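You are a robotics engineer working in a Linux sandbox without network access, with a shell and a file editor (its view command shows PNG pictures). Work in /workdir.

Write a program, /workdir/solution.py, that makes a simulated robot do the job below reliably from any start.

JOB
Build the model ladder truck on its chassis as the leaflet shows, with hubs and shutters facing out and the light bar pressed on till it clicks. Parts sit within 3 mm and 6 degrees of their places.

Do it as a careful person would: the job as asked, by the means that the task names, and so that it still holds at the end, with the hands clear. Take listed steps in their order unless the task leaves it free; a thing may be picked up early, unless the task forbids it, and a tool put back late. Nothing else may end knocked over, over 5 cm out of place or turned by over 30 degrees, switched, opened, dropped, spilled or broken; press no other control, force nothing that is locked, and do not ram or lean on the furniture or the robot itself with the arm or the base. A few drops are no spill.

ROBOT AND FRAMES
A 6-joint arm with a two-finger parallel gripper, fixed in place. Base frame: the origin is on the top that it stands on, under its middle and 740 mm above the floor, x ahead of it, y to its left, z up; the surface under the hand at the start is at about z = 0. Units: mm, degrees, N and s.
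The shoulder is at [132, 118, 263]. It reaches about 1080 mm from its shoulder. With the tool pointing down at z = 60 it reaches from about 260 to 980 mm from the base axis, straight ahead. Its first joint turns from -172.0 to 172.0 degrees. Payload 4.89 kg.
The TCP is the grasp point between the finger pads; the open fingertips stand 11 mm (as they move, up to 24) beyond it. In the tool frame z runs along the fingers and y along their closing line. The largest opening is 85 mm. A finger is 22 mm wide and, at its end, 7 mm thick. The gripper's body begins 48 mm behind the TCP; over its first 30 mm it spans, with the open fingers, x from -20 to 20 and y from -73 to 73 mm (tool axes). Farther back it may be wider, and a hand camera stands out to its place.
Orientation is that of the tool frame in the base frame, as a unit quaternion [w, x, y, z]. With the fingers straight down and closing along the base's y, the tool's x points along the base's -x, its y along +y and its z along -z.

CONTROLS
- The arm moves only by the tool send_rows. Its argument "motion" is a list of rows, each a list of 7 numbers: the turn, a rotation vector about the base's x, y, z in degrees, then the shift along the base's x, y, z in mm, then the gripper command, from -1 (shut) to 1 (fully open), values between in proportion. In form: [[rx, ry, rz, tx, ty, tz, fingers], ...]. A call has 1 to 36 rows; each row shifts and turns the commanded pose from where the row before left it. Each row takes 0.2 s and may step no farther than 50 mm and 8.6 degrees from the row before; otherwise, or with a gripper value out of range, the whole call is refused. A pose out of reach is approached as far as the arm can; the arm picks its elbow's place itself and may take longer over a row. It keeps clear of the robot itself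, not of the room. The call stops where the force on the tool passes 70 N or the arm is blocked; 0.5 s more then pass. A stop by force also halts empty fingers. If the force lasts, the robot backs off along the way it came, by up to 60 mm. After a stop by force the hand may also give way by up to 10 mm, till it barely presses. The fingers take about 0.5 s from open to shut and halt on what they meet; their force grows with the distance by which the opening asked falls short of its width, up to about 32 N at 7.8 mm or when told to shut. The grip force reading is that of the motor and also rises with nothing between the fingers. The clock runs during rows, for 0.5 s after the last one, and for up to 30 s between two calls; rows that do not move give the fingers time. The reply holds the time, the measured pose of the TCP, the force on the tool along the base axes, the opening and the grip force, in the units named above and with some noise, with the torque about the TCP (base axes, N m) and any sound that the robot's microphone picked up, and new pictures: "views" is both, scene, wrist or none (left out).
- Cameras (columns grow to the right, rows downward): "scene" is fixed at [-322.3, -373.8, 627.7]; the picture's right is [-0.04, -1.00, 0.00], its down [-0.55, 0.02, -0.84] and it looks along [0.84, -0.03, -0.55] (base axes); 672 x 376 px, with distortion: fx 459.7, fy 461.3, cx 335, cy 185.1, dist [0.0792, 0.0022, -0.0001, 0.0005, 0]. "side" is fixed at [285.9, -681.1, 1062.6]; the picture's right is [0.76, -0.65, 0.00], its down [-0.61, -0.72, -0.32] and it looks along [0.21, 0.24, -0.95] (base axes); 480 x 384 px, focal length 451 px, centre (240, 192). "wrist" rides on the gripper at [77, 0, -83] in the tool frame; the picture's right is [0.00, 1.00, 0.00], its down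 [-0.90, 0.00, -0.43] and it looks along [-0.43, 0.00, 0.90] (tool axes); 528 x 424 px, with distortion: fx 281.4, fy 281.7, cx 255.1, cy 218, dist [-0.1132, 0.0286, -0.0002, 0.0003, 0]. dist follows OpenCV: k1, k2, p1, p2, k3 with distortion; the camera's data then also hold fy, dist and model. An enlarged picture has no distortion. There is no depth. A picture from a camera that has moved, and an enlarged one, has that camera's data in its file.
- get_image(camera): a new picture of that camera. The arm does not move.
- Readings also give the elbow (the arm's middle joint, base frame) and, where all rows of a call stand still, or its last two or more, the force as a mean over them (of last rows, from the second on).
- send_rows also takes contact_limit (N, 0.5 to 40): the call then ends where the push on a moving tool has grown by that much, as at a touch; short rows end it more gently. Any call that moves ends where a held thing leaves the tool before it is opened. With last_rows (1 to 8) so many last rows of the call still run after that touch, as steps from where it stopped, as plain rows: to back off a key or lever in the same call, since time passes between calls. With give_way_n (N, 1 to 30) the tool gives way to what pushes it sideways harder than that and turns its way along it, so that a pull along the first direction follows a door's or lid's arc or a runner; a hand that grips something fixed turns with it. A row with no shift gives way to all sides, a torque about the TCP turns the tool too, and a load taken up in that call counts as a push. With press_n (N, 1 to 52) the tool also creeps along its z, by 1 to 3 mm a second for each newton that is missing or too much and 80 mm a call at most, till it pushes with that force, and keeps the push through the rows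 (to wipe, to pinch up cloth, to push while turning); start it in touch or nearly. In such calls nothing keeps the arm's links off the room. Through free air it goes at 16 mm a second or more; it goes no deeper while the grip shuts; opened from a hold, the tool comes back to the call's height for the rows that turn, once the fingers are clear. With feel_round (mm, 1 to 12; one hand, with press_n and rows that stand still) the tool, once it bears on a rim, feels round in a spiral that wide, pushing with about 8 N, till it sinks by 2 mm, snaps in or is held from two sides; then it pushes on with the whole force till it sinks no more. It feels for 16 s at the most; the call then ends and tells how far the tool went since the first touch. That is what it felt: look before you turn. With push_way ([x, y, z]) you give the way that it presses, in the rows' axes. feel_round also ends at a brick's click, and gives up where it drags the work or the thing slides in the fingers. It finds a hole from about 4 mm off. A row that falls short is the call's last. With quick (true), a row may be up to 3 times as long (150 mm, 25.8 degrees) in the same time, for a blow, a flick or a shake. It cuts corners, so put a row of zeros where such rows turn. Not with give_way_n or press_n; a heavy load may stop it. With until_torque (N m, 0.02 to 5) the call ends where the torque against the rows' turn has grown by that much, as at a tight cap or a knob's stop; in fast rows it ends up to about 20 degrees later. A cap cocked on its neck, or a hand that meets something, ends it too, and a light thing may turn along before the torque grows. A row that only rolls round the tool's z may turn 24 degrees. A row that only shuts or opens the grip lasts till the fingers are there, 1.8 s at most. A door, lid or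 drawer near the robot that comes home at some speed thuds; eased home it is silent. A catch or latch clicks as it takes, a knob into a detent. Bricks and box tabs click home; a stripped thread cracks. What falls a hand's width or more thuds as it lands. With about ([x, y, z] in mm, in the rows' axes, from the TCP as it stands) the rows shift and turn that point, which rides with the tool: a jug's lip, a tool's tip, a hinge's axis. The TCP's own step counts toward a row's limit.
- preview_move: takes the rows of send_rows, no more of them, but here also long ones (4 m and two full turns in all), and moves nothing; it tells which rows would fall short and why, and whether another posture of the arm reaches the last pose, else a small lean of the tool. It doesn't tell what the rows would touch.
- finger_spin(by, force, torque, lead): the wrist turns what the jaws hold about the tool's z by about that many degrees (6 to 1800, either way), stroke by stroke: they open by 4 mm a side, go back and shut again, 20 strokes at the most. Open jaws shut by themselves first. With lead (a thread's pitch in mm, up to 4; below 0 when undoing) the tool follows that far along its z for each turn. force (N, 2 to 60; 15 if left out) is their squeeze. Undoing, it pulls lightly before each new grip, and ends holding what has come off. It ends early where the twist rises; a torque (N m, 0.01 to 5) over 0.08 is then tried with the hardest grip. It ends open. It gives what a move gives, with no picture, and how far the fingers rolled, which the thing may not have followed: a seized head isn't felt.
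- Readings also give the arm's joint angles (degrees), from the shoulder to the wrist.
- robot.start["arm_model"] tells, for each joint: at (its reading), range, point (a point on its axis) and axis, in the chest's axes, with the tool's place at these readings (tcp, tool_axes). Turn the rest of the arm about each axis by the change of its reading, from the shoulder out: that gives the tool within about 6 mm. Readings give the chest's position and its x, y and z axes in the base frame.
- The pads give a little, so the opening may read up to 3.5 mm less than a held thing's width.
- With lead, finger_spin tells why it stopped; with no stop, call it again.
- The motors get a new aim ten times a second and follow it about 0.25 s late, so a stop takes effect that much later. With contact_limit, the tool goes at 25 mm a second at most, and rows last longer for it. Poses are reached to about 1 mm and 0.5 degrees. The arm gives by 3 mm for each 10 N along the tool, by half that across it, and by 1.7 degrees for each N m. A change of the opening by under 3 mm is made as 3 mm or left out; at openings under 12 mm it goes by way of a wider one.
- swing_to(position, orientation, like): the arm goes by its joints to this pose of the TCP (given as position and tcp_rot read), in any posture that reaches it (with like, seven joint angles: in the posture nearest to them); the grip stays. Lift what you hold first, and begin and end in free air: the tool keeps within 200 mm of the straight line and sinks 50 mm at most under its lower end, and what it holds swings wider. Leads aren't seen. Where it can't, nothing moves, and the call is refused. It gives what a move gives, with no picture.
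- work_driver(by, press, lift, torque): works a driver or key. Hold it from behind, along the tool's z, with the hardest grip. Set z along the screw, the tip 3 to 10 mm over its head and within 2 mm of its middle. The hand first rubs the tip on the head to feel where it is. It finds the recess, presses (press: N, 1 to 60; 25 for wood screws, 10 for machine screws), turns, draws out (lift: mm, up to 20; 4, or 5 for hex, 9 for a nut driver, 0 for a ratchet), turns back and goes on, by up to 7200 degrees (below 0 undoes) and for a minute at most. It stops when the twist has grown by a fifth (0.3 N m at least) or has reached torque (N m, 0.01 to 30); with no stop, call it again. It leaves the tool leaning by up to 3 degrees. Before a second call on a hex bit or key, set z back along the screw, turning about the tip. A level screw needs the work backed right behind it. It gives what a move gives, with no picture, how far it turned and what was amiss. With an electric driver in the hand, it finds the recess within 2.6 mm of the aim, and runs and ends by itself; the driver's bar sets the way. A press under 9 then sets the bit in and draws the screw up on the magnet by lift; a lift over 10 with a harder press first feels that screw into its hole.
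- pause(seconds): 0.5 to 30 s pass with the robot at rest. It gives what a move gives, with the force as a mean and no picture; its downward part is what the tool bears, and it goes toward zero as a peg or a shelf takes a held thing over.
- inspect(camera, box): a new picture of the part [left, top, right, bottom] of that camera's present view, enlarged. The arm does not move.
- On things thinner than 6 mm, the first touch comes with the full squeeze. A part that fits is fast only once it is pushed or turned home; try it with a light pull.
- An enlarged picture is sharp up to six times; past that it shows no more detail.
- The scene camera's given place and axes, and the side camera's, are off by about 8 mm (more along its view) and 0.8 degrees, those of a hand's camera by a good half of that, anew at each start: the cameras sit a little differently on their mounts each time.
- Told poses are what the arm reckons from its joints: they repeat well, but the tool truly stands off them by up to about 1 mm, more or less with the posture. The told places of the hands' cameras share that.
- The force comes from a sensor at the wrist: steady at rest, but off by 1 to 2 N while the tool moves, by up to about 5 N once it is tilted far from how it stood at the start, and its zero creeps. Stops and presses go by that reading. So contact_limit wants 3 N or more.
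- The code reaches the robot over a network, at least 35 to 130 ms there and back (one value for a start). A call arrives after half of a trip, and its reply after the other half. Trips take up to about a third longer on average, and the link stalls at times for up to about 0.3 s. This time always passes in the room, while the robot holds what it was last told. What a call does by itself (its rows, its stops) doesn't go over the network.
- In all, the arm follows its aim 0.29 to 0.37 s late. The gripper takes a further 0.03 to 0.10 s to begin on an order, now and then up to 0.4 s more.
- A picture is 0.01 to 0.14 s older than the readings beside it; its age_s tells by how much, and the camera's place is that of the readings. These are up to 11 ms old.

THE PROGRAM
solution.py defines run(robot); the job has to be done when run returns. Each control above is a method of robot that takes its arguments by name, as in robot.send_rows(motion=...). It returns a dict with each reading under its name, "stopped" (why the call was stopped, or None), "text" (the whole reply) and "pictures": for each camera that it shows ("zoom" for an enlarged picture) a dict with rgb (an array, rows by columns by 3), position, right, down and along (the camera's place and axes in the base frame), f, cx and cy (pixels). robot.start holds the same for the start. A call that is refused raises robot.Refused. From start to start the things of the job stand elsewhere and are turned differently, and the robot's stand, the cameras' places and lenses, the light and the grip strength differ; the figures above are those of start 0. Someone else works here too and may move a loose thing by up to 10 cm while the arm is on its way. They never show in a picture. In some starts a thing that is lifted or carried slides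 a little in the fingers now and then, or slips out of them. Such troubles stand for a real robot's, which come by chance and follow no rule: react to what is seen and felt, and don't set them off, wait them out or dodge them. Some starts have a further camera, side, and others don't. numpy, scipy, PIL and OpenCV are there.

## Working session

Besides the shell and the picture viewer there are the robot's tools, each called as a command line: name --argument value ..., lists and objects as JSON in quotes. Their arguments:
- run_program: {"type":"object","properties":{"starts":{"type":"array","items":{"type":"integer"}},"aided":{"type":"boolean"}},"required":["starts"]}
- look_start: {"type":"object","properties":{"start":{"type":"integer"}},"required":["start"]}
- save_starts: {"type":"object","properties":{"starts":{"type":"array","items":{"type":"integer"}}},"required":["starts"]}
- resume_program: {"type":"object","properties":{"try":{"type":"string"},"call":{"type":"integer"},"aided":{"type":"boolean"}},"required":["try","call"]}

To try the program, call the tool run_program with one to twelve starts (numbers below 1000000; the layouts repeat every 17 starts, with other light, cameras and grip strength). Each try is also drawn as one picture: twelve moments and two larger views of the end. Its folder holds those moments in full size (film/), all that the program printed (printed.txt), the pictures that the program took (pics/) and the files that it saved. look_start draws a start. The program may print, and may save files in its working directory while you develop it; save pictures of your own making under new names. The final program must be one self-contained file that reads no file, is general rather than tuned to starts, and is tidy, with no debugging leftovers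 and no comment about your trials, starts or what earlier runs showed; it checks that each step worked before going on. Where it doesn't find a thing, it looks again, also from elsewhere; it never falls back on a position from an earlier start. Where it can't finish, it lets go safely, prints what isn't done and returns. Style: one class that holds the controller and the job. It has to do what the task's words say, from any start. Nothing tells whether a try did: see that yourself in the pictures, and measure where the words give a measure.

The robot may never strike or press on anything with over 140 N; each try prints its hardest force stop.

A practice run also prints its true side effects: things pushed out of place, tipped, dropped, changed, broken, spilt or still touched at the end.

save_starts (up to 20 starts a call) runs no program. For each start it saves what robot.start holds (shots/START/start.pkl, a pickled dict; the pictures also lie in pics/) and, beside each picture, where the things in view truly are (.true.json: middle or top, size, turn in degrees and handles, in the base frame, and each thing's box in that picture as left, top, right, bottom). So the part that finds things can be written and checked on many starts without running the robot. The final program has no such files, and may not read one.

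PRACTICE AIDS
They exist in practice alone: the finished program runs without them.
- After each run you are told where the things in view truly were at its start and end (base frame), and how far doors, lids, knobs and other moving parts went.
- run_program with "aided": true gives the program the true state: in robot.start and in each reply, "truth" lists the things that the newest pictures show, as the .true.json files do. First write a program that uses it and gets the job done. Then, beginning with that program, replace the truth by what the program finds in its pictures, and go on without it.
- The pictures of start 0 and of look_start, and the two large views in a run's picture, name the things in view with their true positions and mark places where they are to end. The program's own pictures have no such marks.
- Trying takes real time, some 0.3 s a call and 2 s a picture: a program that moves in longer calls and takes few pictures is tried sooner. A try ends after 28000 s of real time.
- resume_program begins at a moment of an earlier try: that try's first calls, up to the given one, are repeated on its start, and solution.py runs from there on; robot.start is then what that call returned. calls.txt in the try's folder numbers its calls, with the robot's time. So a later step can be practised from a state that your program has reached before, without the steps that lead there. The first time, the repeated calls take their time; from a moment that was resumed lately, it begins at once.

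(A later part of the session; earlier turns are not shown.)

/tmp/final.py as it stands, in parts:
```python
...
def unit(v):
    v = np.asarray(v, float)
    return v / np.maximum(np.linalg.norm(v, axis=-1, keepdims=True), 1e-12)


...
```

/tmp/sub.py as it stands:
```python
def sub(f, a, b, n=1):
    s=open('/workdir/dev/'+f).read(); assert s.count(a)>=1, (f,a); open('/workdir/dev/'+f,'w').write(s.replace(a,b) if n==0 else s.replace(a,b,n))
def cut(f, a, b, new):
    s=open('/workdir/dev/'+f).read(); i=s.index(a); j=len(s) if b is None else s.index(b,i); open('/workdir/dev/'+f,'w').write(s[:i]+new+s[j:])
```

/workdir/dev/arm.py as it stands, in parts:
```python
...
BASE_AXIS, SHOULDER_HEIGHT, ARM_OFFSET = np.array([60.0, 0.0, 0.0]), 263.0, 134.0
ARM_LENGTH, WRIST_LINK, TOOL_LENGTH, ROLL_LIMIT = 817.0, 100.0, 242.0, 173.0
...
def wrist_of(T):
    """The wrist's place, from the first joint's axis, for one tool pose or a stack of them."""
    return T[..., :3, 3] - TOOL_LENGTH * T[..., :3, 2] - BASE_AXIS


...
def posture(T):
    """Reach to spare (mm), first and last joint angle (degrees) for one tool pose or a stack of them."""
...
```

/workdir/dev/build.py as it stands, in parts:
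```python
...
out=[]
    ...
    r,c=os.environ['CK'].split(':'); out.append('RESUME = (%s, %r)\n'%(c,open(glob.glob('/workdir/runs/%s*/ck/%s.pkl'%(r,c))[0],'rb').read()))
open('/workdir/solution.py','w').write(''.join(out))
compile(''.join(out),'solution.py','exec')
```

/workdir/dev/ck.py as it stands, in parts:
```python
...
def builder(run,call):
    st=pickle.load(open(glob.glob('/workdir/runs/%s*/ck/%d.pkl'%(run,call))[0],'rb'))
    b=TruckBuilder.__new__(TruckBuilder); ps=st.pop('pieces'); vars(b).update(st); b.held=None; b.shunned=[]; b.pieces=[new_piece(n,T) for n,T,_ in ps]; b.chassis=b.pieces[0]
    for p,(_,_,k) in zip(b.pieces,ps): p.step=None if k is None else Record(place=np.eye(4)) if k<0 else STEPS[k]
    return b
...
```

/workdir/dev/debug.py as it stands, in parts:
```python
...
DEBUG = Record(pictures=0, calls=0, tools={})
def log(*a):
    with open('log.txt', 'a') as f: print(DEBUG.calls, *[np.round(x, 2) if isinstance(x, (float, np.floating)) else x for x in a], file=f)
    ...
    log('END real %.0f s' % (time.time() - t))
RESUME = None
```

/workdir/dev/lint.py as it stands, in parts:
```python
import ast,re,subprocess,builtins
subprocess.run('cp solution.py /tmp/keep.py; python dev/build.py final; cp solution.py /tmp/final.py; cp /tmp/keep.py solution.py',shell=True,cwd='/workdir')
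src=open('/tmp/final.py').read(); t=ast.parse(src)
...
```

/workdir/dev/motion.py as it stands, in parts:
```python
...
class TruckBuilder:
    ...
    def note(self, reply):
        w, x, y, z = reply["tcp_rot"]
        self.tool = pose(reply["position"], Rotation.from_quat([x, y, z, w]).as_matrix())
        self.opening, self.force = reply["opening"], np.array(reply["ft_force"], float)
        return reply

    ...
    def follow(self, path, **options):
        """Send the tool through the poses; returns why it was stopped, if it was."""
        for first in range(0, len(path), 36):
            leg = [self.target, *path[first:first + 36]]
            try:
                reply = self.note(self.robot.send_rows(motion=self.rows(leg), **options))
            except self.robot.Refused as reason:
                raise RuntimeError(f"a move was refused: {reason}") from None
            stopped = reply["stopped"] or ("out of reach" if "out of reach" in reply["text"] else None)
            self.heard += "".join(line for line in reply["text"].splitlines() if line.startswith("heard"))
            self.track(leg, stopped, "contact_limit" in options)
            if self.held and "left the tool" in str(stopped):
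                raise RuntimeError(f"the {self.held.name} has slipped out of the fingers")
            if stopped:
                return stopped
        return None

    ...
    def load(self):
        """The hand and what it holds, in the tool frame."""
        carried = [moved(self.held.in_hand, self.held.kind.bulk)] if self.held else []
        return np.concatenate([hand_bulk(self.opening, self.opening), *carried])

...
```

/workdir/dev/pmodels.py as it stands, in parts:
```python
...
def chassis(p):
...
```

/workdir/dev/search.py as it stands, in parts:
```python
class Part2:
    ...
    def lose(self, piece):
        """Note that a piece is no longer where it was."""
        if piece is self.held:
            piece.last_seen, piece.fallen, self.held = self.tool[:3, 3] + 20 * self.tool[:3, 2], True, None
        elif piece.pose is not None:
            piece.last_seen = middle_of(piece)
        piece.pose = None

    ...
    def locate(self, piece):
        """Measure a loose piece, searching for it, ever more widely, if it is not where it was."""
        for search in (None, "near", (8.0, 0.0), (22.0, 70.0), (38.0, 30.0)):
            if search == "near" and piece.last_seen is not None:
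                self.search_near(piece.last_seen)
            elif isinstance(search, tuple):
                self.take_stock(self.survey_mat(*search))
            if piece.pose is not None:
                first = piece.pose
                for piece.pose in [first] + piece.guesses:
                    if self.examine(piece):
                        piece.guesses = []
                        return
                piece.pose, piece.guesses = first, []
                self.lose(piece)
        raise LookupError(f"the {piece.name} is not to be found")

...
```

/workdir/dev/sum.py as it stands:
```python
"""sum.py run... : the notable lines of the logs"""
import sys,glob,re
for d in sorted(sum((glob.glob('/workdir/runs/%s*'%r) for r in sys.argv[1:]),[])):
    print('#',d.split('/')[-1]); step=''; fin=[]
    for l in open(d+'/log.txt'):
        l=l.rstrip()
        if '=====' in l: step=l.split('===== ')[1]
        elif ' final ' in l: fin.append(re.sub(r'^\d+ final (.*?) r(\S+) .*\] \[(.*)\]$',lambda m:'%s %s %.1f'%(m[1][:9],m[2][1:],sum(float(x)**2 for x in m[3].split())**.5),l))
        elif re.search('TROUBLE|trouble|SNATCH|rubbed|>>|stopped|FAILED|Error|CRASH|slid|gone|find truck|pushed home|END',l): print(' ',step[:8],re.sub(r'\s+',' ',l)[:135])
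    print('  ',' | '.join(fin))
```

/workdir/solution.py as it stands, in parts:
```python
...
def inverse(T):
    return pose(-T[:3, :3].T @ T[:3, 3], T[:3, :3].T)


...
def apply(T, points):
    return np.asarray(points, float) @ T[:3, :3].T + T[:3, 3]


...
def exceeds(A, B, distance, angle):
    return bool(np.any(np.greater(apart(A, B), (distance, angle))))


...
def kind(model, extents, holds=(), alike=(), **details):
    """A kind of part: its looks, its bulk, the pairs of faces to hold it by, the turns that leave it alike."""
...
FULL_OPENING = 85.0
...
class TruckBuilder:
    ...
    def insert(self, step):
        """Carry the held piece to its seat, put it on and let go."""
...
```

```bash
cd /workdir && python - <<'E'
import sys; sys.path.insert(0,'dev')
from sub import *
sub('motion.py','''        for first in range(0, len(path), 36):
''','''        sabotage(self, path, options)  # DEV
        for first in range(0, len(path), 36):
''')
sub('debug.py','RESUME = None','''DROP = 0.0
def sabotage(b, path, options):
    """practice only: drop some parts on the way"""
    p = b.held
    if not DROP or not p or len(path) > 33 or not exceeds(b.target, path[-1], 1.0, 1.0): return
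    if not hasattr(DEBUG, 'rng'): DEBUG.rng = np.random.default_rng(int(abs(b.mat[0, 3]) * 1000)); DEBUG.left = {}
    if id(p) not in DEBUG.left: DEBUG.left[id(p)] = int(DEBUG.rng.integers(4, 42)) if DEBUG.rng.random() < DROP else 10 ** 6
    k = DEBUG.left[id(p)]; DEBUG.left[id(p)] -= len(path)
    if k >= len(path): return
    DEBUG.left[id(p)] = 10 ** 6
    rows = b.rows([b.target, *path[:k + 1]]); wide = min(1.0, 2 * (p.width + 6) / FULL_OPENING - 1)
    rows[-1][6] = wide; rows += [[0] * 6 + [wide]] * 2
    b.note(b.robot.send_rows(motion=rows)); b.note(b.robot.send_rows(motion=[[0] * 6 + [b.grip]] * 3)); b.target = b.tool
    log('DROP', p.name, 'at', apply(inverse(b.chassis.pose), apply(b.tool @ p.in_hand, p.kind.model.middle)))
    raise RuntimeError(f"the {p.name} was dropped")
RESUME = None''')
sub('build.py',"open('/workdir/solution.py','w')","if os.environ.get('DROP'): out.append('DROP = %s\\n'%os.environ['DROP'])\nopen('/workdir/solution.py','w')")
sub('sum.py',"TROUBLE|trouble|SNATCH|rubbed|>>|stopped|FAILED|Error|CRASH|slid|gone|find truck|pushed home|END","DROP|TROUBLE(?!.*dropped)|trouble|FAILED|Error|CRASH|gone|find truck|pushed home|END")
sub('search.py','''                piece.pose, piece.guesses = first, []
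                self.lose(piece)
''','''                piece.pose, piece.guesses = first, []
                self.lose(piece)
''')
E
python dev/lint.py; DROP=0.4 python dev/build.py; tail -2 solution.py
```

```text
2201 lines; unused ['__init__']
classes ['TruckBuilder']
undefined set()
fields never read set()
RESUME = None
DROP = 0.4
```

run_program --starts '[111,112,113,114,115,116]' --aided true

```text
start 111: the program ran to its end; ended at 2120 s after 1474 calls; force stops 0; side effects: none; picture: runs/029_start111/film.png
truly, at the start (base frame, mm): model truck chassis middle [590.0, -358.0, 34.0], turned -45.0 degrees; model wheel middle [450.0, -364.0, 23.0], turned -45.0 degrees; model wheel middle [494.0, -408.0, 23.0], turned -45.0 degrees; model wheel middle [538.0, -452.0, 23.0], turned -45.0 degrees; model wheel middle [582.0, -496.0, 23.0], turned -45.0 degrees; silver bumper middle [429.0, -250.0, 18.0], turned -79.0 degrees; cab floor middle [416.0, -161.0, 24.0], turned -45.0 degrees; red cab shell middle [365.0, -90.0, 28.0], turned 141.0 degrees; white cab roof middle [320.0, -271.0, 18.0], turned 137.0 degrees; silver pump house middle [363.0, -212.0, 30.0], turned -95.0 degrees; blue water tank middle [839.0, -517.0, 26.0], turned 154.0 degrees; red side locker middle [750.0, -544.0, 23.0], turned -45.0 degrees; red side locker middle [699.0, -560.0, 23.0], turned 157.0 degrees; silver top deck middle [695.0, -708.0, 17.0], turned -77.0 degrees; yellow ladder pivot middle [638.0, -587.0, 24.0], turned 43.0 degrees; black ladder rest middle [370.0, -378.0, 22.0], turned 44.0 degrees
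truly, at the end (base frame, mm): model truck chassis middle [590.0, -358.0, 34.0], turned -45.0 degrees; model wheel middle [522.0, -324.0, 37.0], turned -45.0 degrees; model wheel middle [644.0, -378.0, 37.0], turned 135.0 degrees; model wheel middle [556.0, -290.0, 37.0], turned 135.0 degrees; model wheel middle [610.0, -412.0, 37.0], turned 135.0 degrees; silver bumper middle [511.0, -279.0, 48.0], turned -44.0 degrees; cab floor middle [539.0, -307.0, 68.0], turned -45.0 degrees; red cab shell middle [539.0, -307.0, 75.0], turned -45.0 degrees; white cab roof middle [538.0, -307.0, 99.0], turned -45.0 degrees; silver pump house middle [573.0, -341.0, 74.0], turned -45.0 degrees; blue water tank middle [627.0, -394.0, 70.0], turned 135.0 degrees; red side locker middle [611.0, -410.0, 67.0], turned -45.0 degrees; red side locker middle [643.0, -378.0, 67.0], turned 135.0 degrees; silver top deck middle [627.0, -394.0, 89.0], turned -45.0 degrees; yellow ladder pivot middle [650.0, -417.0, 105.0], turned -45.0 degrees; black ladder rest middle [573.0, -341.0, 102.0], turned -45.0 degrees
At the wheel: the wheel was dropped.
At the wheel: the wheel was dropped.
At the bumper: the bumper was dropped.
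At the cab shell: the cab shell was dropped.
At the locker: the locker was dropped.
At the lower ladder: the lower ladder was dropped.
At the lower ladder: the fingers did not get the lower ladder.
The truck is built.

start 112: the program ran to its end; ended at 1434 s after 1117 calls; force stops 0; side effects: truck seats is still touched; picture: runs/029_start112/film.png
truly, at the start (base frame, mm): model truck chassis middle [661.0, -428.0, 34.0], turned -45.0 degrees; model wheel middle [521.0, -435.0, 23.0], turned -45.0 degrees; model wheel middle [565.0, -479.0, 23.0], turned -45.0 degrees; model wheel middle [609.0, -522.0, 23.0], turned -45.0 degrees; model wheel middle [653.0, -566.0, 23.0], turned -45.0 degrees; silver bumper middle [443.0, -336.0, 18.0], turned 135.0 degrees; cab floor middle [503.0, -274.0, 24.0], turned -55.0 degrees; red cab shell middle [399.0, -293.0, 28.0], turned -134.0 degrees; white cab roof middle [339.0, -386.0, 18.0], turned -104.0 degrees; silver pump house middle [397.0, -484.0, 30.0], turned 48.0 degrees; blue water tank middle [729.0, -653.0, 26.0], turned -49.0 degrees; red side locker middle [821.0, -614.0, 23.0], turned -45.0 degrees; red side locker middle [787.0, -648.0, 23.0], turned -45.0 degrees; silver top deck middle [747.0, -785.0, 17.0], turned -60.0 degrees; yellow ladder pivot middle [606.0, -689.0, 24.0], turned -47.0 degrees; black ladder rest middle [307.0, -303.0, 22.0], turned -160.0 degrees
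truly, at the end (base frame, mm): model truck chassis middle [661.0, -428.0, 34.0], turned -45.0 degrees; model wheel middle [593.0, -394.0, 37.0], turned -45.0 degrees; model wheel middle [627.0, -360.0, 37.0], turned 135.0 degrees; model wheel middle [681.0, -482.0, 37.0], turned 135.0 degrees; model wheel middle [714.0, -448.0, 37.0], turned -45.0 degrees; silver bumper middle [581.0, -349.0, 48.0], turned -45.0 degrees; cab floor middle [554.0, -332.0, 246.0], turned 104.0 degrees; red cab shell middle [399.0, -293.0, 28.0], turned -134.0 degrees; white cab roof middle [340.0, -386.0, 18.0], turned -104.0 degrees; silver pump house middle [397.0, -484.0, 30.0], turned 48.0 degrees; blue water tank middle [729.0, -653.0, 26.0], turned -49.0 degrees; red side locker middle [821.0, -614.0, 23.0], turned -45.0 degrees; red side locker middle [787.0, -648.0, 23.0], turned -45.0 degrees; silver top deck middle [747.0, -785.0, 17.0], turned -60.0 degrees; yellow ladder pivot middle [606.0, -689.0, 24.0], turned -47.0 degrees; black ladder rest middle [307.0, -303.0, 22.0], turned -160.0 degrees
At the wheel: the wheel was dropped.
At the wheel: the wheel was dropped.
At the bumper: the bumper was dropped.
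At the cab floor: the cab floor was dropped.
At the cab floor: the arm stopped 7 mm short: out of reach.
Stopped: the cab floor is not to be found.
Not mounted: cab floor, bell, cab shell, cab roof, pump house, tank, locker, locker, deck, ladder rest, pivot, lower ladder, light bar, upper ladder.

start 113: the program ran to its end; ended at 2513 s after 1851 calls; force stops 1, the hardest at 70 N; side effects: none; picture: runs/029_start113/film.png
truly, at the start (base frame, mm): model truck chassis middle [661.0, -428.0, 34.0], turned -45.0 degrees; model wheel middle [521.0, -435.0, 23.0], turned -45.0 degrees; model wheel middle [565.0, -479.0, 23.0], turned -45.0 degrees; model wheel middle [609.0, -522.0, 23.0], turned -45.0 degrees; model wheel middle [653.0, -566.0, 23.0], turned -45.0 degrees; silver bumper middle [331.0, -338.0, 18.0], turned 151.0 degrees; cab floor middle [543.0, -177.0, 22.0], turned 118.0 degrees; red cab shell middle [427.0, -161.0, 28.0], turned 8.0 degrees; white cab roof middle [426.0, -410.0, 18.0], turned 144.0 degrees; silver pump house middle [260.0, -301.0, 30.0], turned 79.0 degrees; blue water tank middle [918.0, -588.0, 26.0], turned -145.0 degrees; red side locker middle [821.0, -614.0, 23.0], turned -45.0 degrees; red side locker middle [673.0, -723.0, 23.0], turned -132.0 degrees; silver top deck middle [727.0, -769.0, 17.0], turned 63.0 degrees; yellow ladder pivot middle [700.0, -614.0, 24.0], turned 137.0 degrees; black ladder rest middle [436.0, -312.0, 22.0], turned -143.0 degrees
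truly, at the end (base frame, mm): model truck chassis middle [661.0, -429.0, 34.0], turned -45.0 degrees; model wheel middle [593.0, -395.0, 37.0], turned -45.0 degrees; model wheel middle [626.0, -361.0, 37.0], turned 135.0 degrees; model wheel middle [680.0, -483.0, 37.0], turned 135.0 degrees; model wheel middle [714.0, -449.0, 37.0], turned -45.0 degrees; silver bumper middle [582.0, -350.0, 48.0], turned -45.0 degrees; cab floor middle [610.0, -378.0, 68.0], turned -45.0 degrees; red cab shell middle [610.0, -379.0, 75.0], turned -45.0 degrees; white cab roof middle [609.0, -378.0, 99.0], turned -45.0 degrees; silver pump house middle [644.0, -412.0, 74.0], turned -45.0 degrees; blue water tank middle [697.0, -465.0, 70.0], turned 135.0 degrees; red side locker middle [682.0, -481.0, 67.0], turned -45.0 degrees; red side locker middle [713.0, -450.0, 67.0], turned 135.0 degrees; silver top deck middle [697.0, -466.0, 89.0], turned -45.0 degrees; yellow ladder pivot middle [719.0, -488.0, 105.0], turned 135.0 degrees; black ladder rest middle [644.0, -412.0, 102.0], turned -46.0 degrees
At the wheel: the wheel was dropped.
At the wheel: the wheel was dropped.
At the cab shell: the cab shell was dropped.
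At the pump house: the pump house was dropped.
At the tank: the tank was dropped.
At the locker: the locker was dropped.
At the locker: the locker was dropped.
At the deck: the hand met something 23 mm before its goal.
At the deck: the hand met something 27 mm before its goal.
At the deck: the hand met something 18 mm before its goal.
At the deck: the hand met something 23 mm before its goal.
At the deck: the hand met something 17 mm before its goal.
At the deck: the deck was dropped.
At the ladder rest: the ladder rest was dropped.
At the upper ladder: the upper ladder was dropped.
Stopped: the upper ladder is not to be found.
Not mounted: upper ladder.

start 114: the program ran to its end; ended at 1879 s after 1184 calls; force stops 0; side effects: none; picture: runs/029_start114/film.png
truly, at the start (base frame, mm): model truck chassis middle [625.0, -393.0, 34.0], turned -45.0 degrees; model wheel middle [486.0, -399.0, 23.0], turned -45.0 degrees; model wheel middle [530.0, -443.0, 23.0], turned -45.0 degrees; model wheel middle [573.0, -487.0, 23.0], turned -45.0 degrees; model wheel middle [617.0, -531.0, 23.0], turned -45.0 degrees; silver bumper middle [462.0, -191.0, 18.0], turned 18.0 degrees; cab floor middle [344.0, -247.0, 24.0], turned -87.0 degrees; red cab shell middle [216.0, -305.0, 28.0], turned 25.0 degrees; white cab roof middle [383.0, -123.0, 18.0], turned -29.0 degrees; silver pump house middle [415.0, -323.0, 30.0], turned -105.0 degrees; blue water tank middle [818.0, -532.0, 26.0], turned -54.0 degrees; red side locker middle [786.0, -579.0, 23.0], turned -45.0 degrees; red side locker middle [877.0, -626.0, 23.0], turned 51.0 degrees; silver top deck middle [697.0, -693.0, 17.0], turned -87.0 degrees; yellow ladder pivot middle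 [561.0, -658.0, 24.0], turned 109.0 degrees; black ladder rest middle [523.0, -139.0, 7.0], turned 167.0 degrees
truly, at the end (base frame, mm): model truck chassis middle [625.0, -393.0, 34.0], turned -45.0 degrees; model wheel middle [558.0, -359.0, 37.0], turned -45.0 degrees; model wheel middle [591.0, -325.0, 37.0], turned 135.0 degrees; model wheel middle [645.0, -447.0, 37.0], turned 135.0 degrees; model wheel middle [679.0, -413.0, 37.0], turned -45.0 degrees; silver bumper middle [546.0, -314.0, 48.0], turned -45.0 degrees; cab floor middle [574.0, -342.0, 68.0], turned -45.0 degrees; red cab shell middle [574.0, -342.0, 75.0], turned -46.0 degrees; white cab roof middle [574.0, -342.0, 99.0], turned -46.0 degrees; silver pump house middle [608.0, -376.0, 74.0], turned -45.0 degrees; blue water tank middle [662.0, -430.0, 70.0], turned -45.0 degrees; red side locker middle [678.0, -414.0, 67.0], turned 135.0 degrees; red side locker middle [646.0, -446.0, 67.0], turned -45.0 degrees; silver top deck middle [662.0, -430.0, 89.0], turned -45.0 degrees; yellow ladder pivot middle [561.0, -658.0, 24.0], turned 109.0 degrees; black ladder rest middle [482.0, -196.0, 16.0], turned -136.0 degrees
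At the wheel: the wheel was dropped.
At the cab shell: the cab shell was dropped.
At the cab roof: the cab roof was dropped.
At the pump house: the pump house was dropped.
At the deck: the deck was dropped.
At the ladder rest: the ladder rest was dropped.
At the ladder rest: there is no place to lay the ladder rest down.
While recovering: there is no place to lay the ladder rest down.
While recovering: there is no place to lay the ladder rest down.
While recovering: there is no place to lay the ladder rest down.
While recovering: there is no place to lay the ladder rest down.
Stopped: the hand could not be freed.
Not mounted: ladder rest, pivot, lower ladder, light bar, upper ladder.

start 115: the program ran to its end; ended at 2486 s after 1938 calls; force stops 0; side effects: none; picture: runs/029_start115/film.png
truly, at the start (base frame, mm): model truck chassis middle [554.0, -322.0, 34.0], turned -45.0 degrees; model wheel middle [415.0, -329.0, 23.0], turned -45.0 degrees; model wheel middle [459.0, -372.0, 23.0], turned -45.0 degrees; model wheel middle [503.0, -416.0, 23.0], turned -45.0 degrees; model wheel middle [547.0, -460.0, 23.0], turned -45.0 degrees; silver bumper middle [325.0, -194.0, 18.0], turned 128.0 degrees; cab floor middle [292.0, -70.0, 24.0], turned 50.0 degrees; red cab shell middle [233.0, -230.0, 28.0], turned -112.0 degrees; white cab roof middle [418.0, -118.0, 18.0], turned -37.0 degrees; silver pump house middle [315.0, -414.0, 30.0], turned 3.0 degrees; blue water tank middle [841.0, -498.0, 26.0], turned 171.0 degrees; red side locker middle [715.0, -508.0, 23.0], turned -45.0 degrees; red side locker middle [681.0, -542.0, 23.0], turned -45.0 degrees; silver top deck middle [632.0, -592.0, 17.0], turned -45.0 degrees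; yellow ladder pivot middle [554.0, -649.0, 24.0], turned -143.0 degrees; black ladder rest middle [207.0, -144.0, 22.0], turned 19.0 degrees
truly, at the end (base frame, mm): model truck chassis middle [562.0, -363.0, 34.0], turned -45.0 degrees; model wheel middle [527.0, -295.0, 37.0], turned 135.0 degrees; model wheel middle [616.0, -382.0, 37.0], turned 135.0 degrees; model wheel middle [494.0, -329.0, 37.0], turned 135.0 degrees; model wheel middle [582.0, -416.0, 37.0], turned 135.0 degrees; silver bumper middle [483.0, -284.0, 48.0], turned -46.0 degrees; cab floor middle [511.0, -312.0, 68.0], turned -46.0 degrees; red cab shell middle [510.0, -312.0, 75.0], turned -46.0 degrees; white cab roof middle [510.0, -312.0, 99.0], turned -46.0 degrees; silver pump house middle [545.0, -346.0, 74.0], turned 135.0 degrees; blue water tank middle [599.0, -400.0, 70.0], turned 135.0 degrees; red side locker middle [583.0, -415.0, 67.0], turned -45.0 degrees; red side locker middle [614.0, -383.0, 67.0], turned 135.0 degrees; silver top deck middle [599.0, -400.0, 89.0], turned -45.0 degrees; yellow ladder pivot middle [622.0, -423.0, 105.0], turned 135.0 degrees; black ladder rest middle [545.0, -346.0, 102.0], turned 135.0 degrees
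At the wheel: the wheel was dropped.
At the wheel: the truck is not where it was.
At the wheel: the wheel was dropped.
At the bumper: the bumper was dropped.
At the cab floor: the cab floor has slipped out of the fingers.
At the cab floor: the cab floor was dropped.
At the locker: the locker was dropped.
At the locker: the locker has slipped out of the fingers.
At the ladder rest: the ladder rest was dropped.
While recovering: the ladder rest has slipped out of the fingers.
At the lower ladder: the lower ladder was dropped.
At the light bar: the light bar has slipped out of the fingers.
At the upper ladder: the upper ladder was dropped.
Stopped: the upper ladder is not to be found.
Not mounted: upper ladder.

start 116: the program ran to its end; ended at 1640 s after 1281 calls; force stops 0; side effects: none; picture: runs/029_start116/film.png
truly, at the start (base frame, mm): model truck chassis middle [590.0, -429.0, 34.0], turned -45.0 degrees; model wheel middle [450.0, -435.0, 23.0], turned -45.0 degrees; model wheel middle [494.0, -479.0, 23.0], turned -45.0 degrees; model wheel middle [538.0, -522.0, 23.0], turned -45.0 degrees; model wheel middle [582.0, -566.0, 23.0], turned -45.0 degrees; silver bumper middle [476.0, -281.0, 18.0], turned -45.0 degrees; cab floor middle [416.0, -232.0, 24.0], turned -45.0 degrees; red cab shell middle [349.0, -298.0, 28.0], turned -45.0 degrees; white cab roof middle [288.0, -387.0, 18.0], turned 158.0 degrees; silver pump house middle [213.0, -274.0, 30.0], turned 104.0 degrees; blue water tank middle [839.0, -600.0, 26.0], turned -74.0 degrees; red side locker middle [750.0, -614.0, 23.0], turned -45.0 degrees; red side locker middle [715.0, -639.0, 23.0], turned -56.0 degrees; silver top deck middle [667.0, -698.0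, 17.0], turned -45.0 degrees; yellow ladder pivot middle [559.0, -714.0, 24.0], turned -118.0 degrees; black ladder rest middle [345.0, -178.0, 22.0], turned -3.0 degrees
truly, at the end (base frame, mm): model truck chassis middle [590.0, -429.0, 34.0], turned -45.0 degrees; model wheel middle [522.0, -395.0, 37.0], turned -45.0 degrees; model wheel middle [556.0, -361.0, 37.0], turned 135.0 degrees; model wheel middle [609.0, -483.0, 37.0], turned 135.0 degrees; model wheel middle [644.0, -448.0, 37.0], turned -45.0 degrees; silver bumper middle [510.0, -350.0, 48.0], turned -46.0 degrees; cab floor middle [538.0, -378.0, 68.0], turned -45.0 degrees; red cab shell middle [538.0, -378.0, 75.0], turned -45.0 degrees; white cab roof middle [538.0, -378.0, 99.0], turned -45.0 degrees; silver pump house middle [573.0, -412.0, 74.0], turned 136.0 degrees; blue water tank middle [626.0, -466.0, 70.0], turned 135.0 degrees; red side locker middle [405.0, -273.0, 23.0], turned -45.0 degrees; red side locker middle [592.0, -543.0, 19.0], turned -46.0 degrees; silver top deck middle [667.0, -698.0, 17.0], turned -45.0 degrees; yellow ladder pivot middle [559.0, -714.0, 24.0], turned -118.0 degrees; black ladder rest middle [345.0, -178.0, 22.0], turned -3.0 degrees
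At the wheel: the wheel was dropped.
At the cab roof: the cab roof was dropped.
At the pump house: the pump house was dropped.
While recovering: the pump house has left the fingers.
At the locker: the locker was dropped.
At the locker: there is no way to take the locker.
At the locker: there is no way to take the locker.
At the locker: there is no way to take the locker.
At the locker: there is no way to take the locker.
At the locker: there is no way to take the locker.
At the locker: there is no way to take the locker.
At the locker: there is no way to take the locker.
At the locker: there is no way to take the locker.
At the locker: there is no way to take the locker.
At the locker: there is no way to take the locker.
At the locker: there is no way to take the locker.
At the locker: there is no way to take the locker.
Stopped: the locker could not be mounted.
Not mounted: locker, locker, deck, ladder rest, pivot, lower ladder, light bar, upper ladder.
```

```bash
cd /workdir
awk '/DROP cab floor/{f=1} f' runs/029_start112/log.txt | cut -c1-150 | grep -v "File\|~~~\|\^\^" | head -24; echo; awk '/DROP upper/{f=1} f' runs/029_start113/log.txt | cut -c1-150 | grep -v "File\|~~~\|\^\^" | head -12; echo;  awk '/DROP upper/{f=1} f' runs/029_start115/log.txt | cut -c1-150 | grep -v "File\|~~~\|\^\^" | head -12
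```

```text
672 DROP cab floor at [-71.63   0.11  71.22]
672 TROUBLE the cab floor was dropped
683 examine cab floor r0.61 s0.70 c0.87 n1680 lead 723 [ 0.15  0.25  0.31  0.43 -0.11 -0.25]
691   pushed home -20.2 [-0.1  2.2 15.2]
692 TROUBLE the arm stopped 7 mm short: out of reach
720 gone: cab floor r0.14 s0.27 c0.52 n1301
720 search cab floor True [0.48 0.46 0.43 0.42] [-73.5   79.71  73.85   0.01  -0.42  -0.91]
729 examine cab floor r0.26 s0.35 c0.75 n670 lead 74 [ 2.03  0.58 -4.65  4.51  6.24 91.26]
738 examine cab floor r0.29 s0.41 c0.72 n691 lead 1 [ -4.54   1.63  -4.07   8.18 -15.48 176.44]
742 examine cab floor r0.28 s0.40 c0.72 n922 lead 81 [-6.11  2.58 -7.48  8.78 -0.54 87.27]
751 examine cab floor r0.16 s0.24 c0.70 n729 lead 17 [  0.84   1.21  -1.69  -3.57  -9.99 -85.96]
760 examine cab floor r0.10 s0.20 c0.51 n678 lead 0 [   7.26    2.84   -0.58    0.91   -5.42 -179.67]
787 search cab floor True [0.44 0.42 0.41 0.39] [21.97 88.26 74.64  0.05  0.01 -1.  ]
796 examine cab floor r0.24 s0.31 c0.77 n642 lead 14 [   0.62    2.53    1.79    3.44    5.78 -179.43]
805 examine cab floor r0.13 s0.28 c0.49 n637 lead 34 [ -7.21   5.6   -4.73 -17.58  -1.68 -79.9 ]
814 examine cab floor r0.14 s0.26 c0.53 n672 lead 39 [  5.02  -5.54  -2.19  -3.09  -3.97 -90.15]
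823 examine cab floor r0.13 s0.26 c0.49 n666 lead 12 [  5.16  -3.42  -5.17   2.96 -14.56  92.16]
886 search cab floor True [0.52 0.44 0.43 0.38] [38.19 72.13 70.83  0.26  0.   -0.97]
895 examine cab floor r0.18 s0.21 c0.84 n561 lead 19 [   9.55    2.48    4.44   11.7   -29.52 -175.15]
904 examine cab floor r0.17 s0.26 c0.65 n659 lead 119 [  9.08  -3.19  -2.51  13.31 -13.28 176.65]
914 examine cab floor r0.13 s0.34 c0.38 n604 lead 18 [ 1.4  -1.32 -2.51  8.34  0.78 -0.7 ]
923 examine cab floor r0.16 s0.31 c0.53 n653 lead 128 [  10.41    1.1     0.99    7.93    6.27 -178.65]
986 search cab floor True [0.48 0.39 0.39 0.36] [-91.66  80.43  78.84   0.19   0.16  -0.97]
995 examine cab floor r0.19 s0.28 c0.70 n667 lead 3 [  4.33  -3.95  -3.87  12.4   -8.81 175.98]

1433 DROP upper ladder at [ 11.52   0.25 123.03]
1433 TROUBLE the upper ladder was dropped
1434    >> hardest press of base, trunk or arm so far: 81 N
1435    >> hardest press of base, trunk or arm so far: 81 N
1437    >> hardest press of base, trunk or arm so far: 81 N
1440    >> hardest press of base, trunk or arm so far: 81 N
1443    >> hardest press of base, trunk or arm so far: 81 N
1444 examine upper ladder r0.36 s0.42 c0.84 n950 lead 30 [  0.43   3.47  -1.83  -0.29  14.3  179.29]
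1446    >> hardest press of base, trunk or arm so far: 81 N
1447 examine upper ladder r0.31 s0.38 c0.83 n1239 lead 7 [ 12.79   2.81  -1.97 -10.8    0.17  -0.56]
1449    >> hardest press of base, trunk or arm so far: 81 N
1452    >> hardest press of base, trunk or arm so far: 81 N

1478 DROP upper ladder at [ 12.66 -24.4  149.78]
1478 TROUBLE the upper ladder was dropped
1489 examine upper ladder r0.43 s0.52 c0.82 n821 lead 9 [  -5.37   -1.32   -2.11   -0.09  -35.8  -176.13]
1492 examine upper ladder r0.41 s0.50 c0.81 n1119 lead 6 [  -5.31   -1.29   -2.11   -0.06  -36.03 -176.06]
1519 search upper ladder True [0.74 0.69 0.63 0.63] [ 58.11 -23.88  20.25  -0.01   0.02  -1.  ]
1528 examine upper ladder r0.62 s0.76 c0.82 n1249 lead 86 [-0.33 -0.08  0.02  1.37  0.32 -0.07]
1528 plan w20+14 tip [-61.99   0.    11.01] dir [0.64 0.   0.77] lean 40 cost 32.68 [-1.    0.    0.   88.64] 
1532 pick upper ladder r0.75 s0.77 c0.97 n460 [ 0.51 -0.25  0.19 -0.03  0.18 -0.04]
1538   shut 20.4 5.3 of 20.1 at [-0.53 -0.1  -0.01 -0.22  0.29  0.3 ] [ 0.  -1.3  0.4]
1540   hold r0.67 s0.71 c0.94 n438 [ 0.07 -0.02  0.07] [ 0.04 -0.2  -0.11] 20.4
1544   hold r0.50 s0.66 c0.75 n434 [0.04 0.01 0.21] [ 0.07 -0.09 -0.04] 20.4
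1549 put down upper ladder 0 -0.23 [-1.8  0.9 -0.7]
```

```bash
cd /workdir && grep -l "hardest press" runs/02*/log.txt; n=$(grep -m1 "hardest press" runs/029_start113/log.txt | cut -d' ' -f1); grep -v "hardest press" runs/029_start113/log.txt | awk -v n=$n '$1>=n-25 && $1<=n+8' | cut -c1-190; echo; grep -v "hardest press" runs/029_start113/log.txt | awk '/===== deck/{f=1} /===== ladder rest/{f=0} f' | grep "plan\|TROUBLE\|examine\|stopped" | cut -c1-150 | head -14
```

```text
runs/029_start113/log.txt
954 examine deck r0.72 s0.75 c0.95 n427 lead 30 [ 0.06 -0.01  0.38  0.24 -0.06  0.04]
957 examine deck r0.69 s0.72 c0.95 n635 lead 48 [-0.02 -0.11  0.35  0.18  0.02 -0.02]
957 plan w58+27 tip [16.64  0.    7.4 ] dir [-0.77  0.   -0.64] lean 50 cost 15.1  SNATCH
961 pick deck r0.81 s0.83 c0.98 n165 [ 0.03  0.16 -0.19  0.    0.02  0.16]
963    stopped: stopped in row 10: the arm was blocked; the commanded pose is now the measured one
963    >> the forearm leant on something, up to 23 N
963 TROUBLE the hand met something 23 mm before its goal
970 examine deck r0.75 s0.78 c0.95 n429 lead 32 [ 0.16 -0.44 -0.08 -0.13 -0.1  -0.14]
973 examine deck r0.74 s0.78 c0.95 n646 lead 46 [ 0.11 -0.44 -0.07 -0.09 -0.   -0.19]
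973 plan w58+27 tip [16.64 -0.    7.39] dir [-0.77 -0.   -0.64] lean 50 cost 16.6  SNATCH
977 pick deck r0.81 s0.83 c0.98 n166 [-0.15  0.51 -0.22  0.    0.02  0.21]
979    stopped: stopped in row 11: the arm was blocked (forearm on something outside); the commanded pose is now the measured one
979    >> the forearm leant on something, up to 81 N
979 TROUBLE the hand met something 27 mm before its goal
980    >> the forearm leant on something, up to 11 N

954 examine deck r0.72 s0.75 c0.95 n427 lead 30 [ 0.06 -0.01  0.38  0.24 -0.06  0.04]
957 examine deck r0.69 s0.72 c0.95 n635 lead 48 [-0.02 -0.11  0.35  0.18  0.02 -0.02]
957 plan w58+27 tip [16.64  0.    7.4 ] dir [-0.77  0.   -0.64] lean 50 cost 15.1  SNATCH
963    stopped: stopped in row 10: the arm was blocked; the commanded pose is now the measured one
963 TROUBLE the hand met something 23 mm before its goal
970 examine deck r0.75 s0.78 c0.95 n429 lead 32 [ 0.16 -0.44 -0.08 -0.13 -0.1  -0.14]
973 examine deck r0.74 s0.78 c0.95 n646 lead 46 [ 0.11 -0.44 -0.07 -0.09 -0.   -0.19]
973 plan w58+27 tip [16.64 -0.    7.39] dir [-0.77 -0.   -0.64] lean 50 cost 16.6  SNATCH
979    stopped: stopped in row 11: the arm was blocked (forearm on something outside); the commanded pose is now the measured one
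979 TROUBLE the hand met something 27 mm before its goal
1013 examine deck r0.74 s0.78 c0.95 n425 lead 27 [ 0.12 -0.41  0.15 -0.04 -0.05 -0.14]
1016 examine deck r0.70 s0.73 c0.96 n635 lead 45 [ 0.13 -0.18  0.39  0.14 -0.02 -0.17]
1016 plan w58+24 tip [22.95  0.   12.7 ] dir [-0.77  0.   -0.64] lean 50 cost 16.8  SNATCH
1022    stopped: stopped in row 10: the arm was blocked; the commanded pose is now the measured one
```

```bash
cd /workdir && grep -c "leant" runs/02[2-9]*/log.txt | grep -v ":0"; grep -v "hardest press" runs/029_start113/log.txt | awk '$1>=1016 && $1<=1200' | grep "plan\|TROUBLE\|leant" | cut -c1-120; sed -n 1,12p dev/arm.py; sed -n 46,58p dev/arm.py; python - <<'E'
import sys; sys.path.insert(0,'dev')
from ck import *
tools=pickle.load(open('runs/029_start113/tools.pkl','rb'))[0]
import os
b=builder('029_start113',max(int(f[:-4]) for f in os.listdir('runs/029_start113/ck') if int(f[:-4])<960))
T=tools[961]; print(T, posture(T))
z, wrist = T[:3, 2], wrist_of(T); swing=np.radians(posture(T)[1]); fw=np.array([np.cos(swing),np.sin(swing),0]); lat=np.cross([0,0,1],fw)
link=unit(np.cross(z,lat)); joint=wrist-WRIST_LINK*link+BASE_AXIS
C=inverse(b.chassis.pose)
print('tcp',apply(C,T[:3,3]),'wrist',apply(C,wrist+BASE_AXIS),'joint',apply(C,joint),'forearm end',apply(C,joint-127*lat))
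E
ls runs/029_start113/film
```

```text
runs/029_start113/log.txt:7
1016 plan w58+24 tip [22.95  0.   12.7 ] dir [-0.77  0.   -0.64] lean 50 cost 16.8  SNATCH
1022    >> the forearm leant on something, up to 29 N
1022 TROUBLE the hand met something 18 mm before its goal
1059 plan w58+27 tip [16.64 -0.    7.4 ] dir [-0.77 -0.   -0.64] lean 50 cost 18.1  SNATCH
1065    >> the forearm leant on something, up to 30 N
1065 TROUBLE the hand met something 23 mm before its goal
1066    >> the forearm leant on something, up to 7 N
1102 plan w58+24 tip [22.95 -0.   12.7 ] dir [-0.77 -0.   -0.64] lean 50 cost 18.3  SNATCH
1108    >> the forearm leant on something, up to 21 N
1108 TROUBLE the hand met something 17 mm before its goal
1145 plan w58+27 tip [15.03  0.    5.34] dir [-0.64  0.   -0.77] lean 40 cost 18.94  SNATCH
1164 TROUBLE the deck was dropped
from kit import *


# ---------------------------------------------------------------- the arm and its hand

DOWN = np.diag([-1.0, 1.0, -1.0])
DOWNWARD = np.array([0.0, 0.0, -1.0])
FULL_OPENING = 85.0
BASE_AXIS, SHOULDER_HEIGHT, ARM_OFFSET = np.array([60.0, 0.0, 0.0]), 263.0, 134.0
ARM_LENGTH, WRIST_LINK, TOOL_LENGTH, ROLL_LIMIT = 817.0, 100.0, 242.0, 173.0


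def reachable(T, spare=4.0):
    left, _, roll = posture(T)
    return (left > spare) & (np.abs(roll) < ROLL_LIMIT)


def lean_and_yaw(T):
    """The tool's lean (a rotation vector) and its yaw, counted on as the wrist joint does."""
    lean = turn_between(DOWNWARD, T[:3, 2])
    yaw = heading(cv2.Rodrigues(lean)[0].T @ -T[:3, 0])
    _, swing, roll = posture(T)
    return lean, swing - roll + wrapped(yaw - swing + roll)


[[   0.     -1.     -0.    739.8 ]
 [  -0.64   -0.     -0.77 -742.1 ]
 [   0.77    0.     -0.64   78.5 ]
 [   0.      0.      0.      1.  ]] (np.float64(17.489209215344772), np.float64(-48.07784894412767), np.float64(-150.21428150377454))
tcp [ 278.67 -164.21   69.44] wrist [147.75 -33.12 225.13] joint [ 72.77 -29.54 159.06] forearm end [  66.43 -156.38  159.38]
00_0s.png
01_45s.png
02_141s.png
03_228s.png
04_360s.png
05_563s.png
06_871s.png
07_1084s.png
08_1340s.png
09_1660s.png
10_2151s.png
11_2513s.png
```

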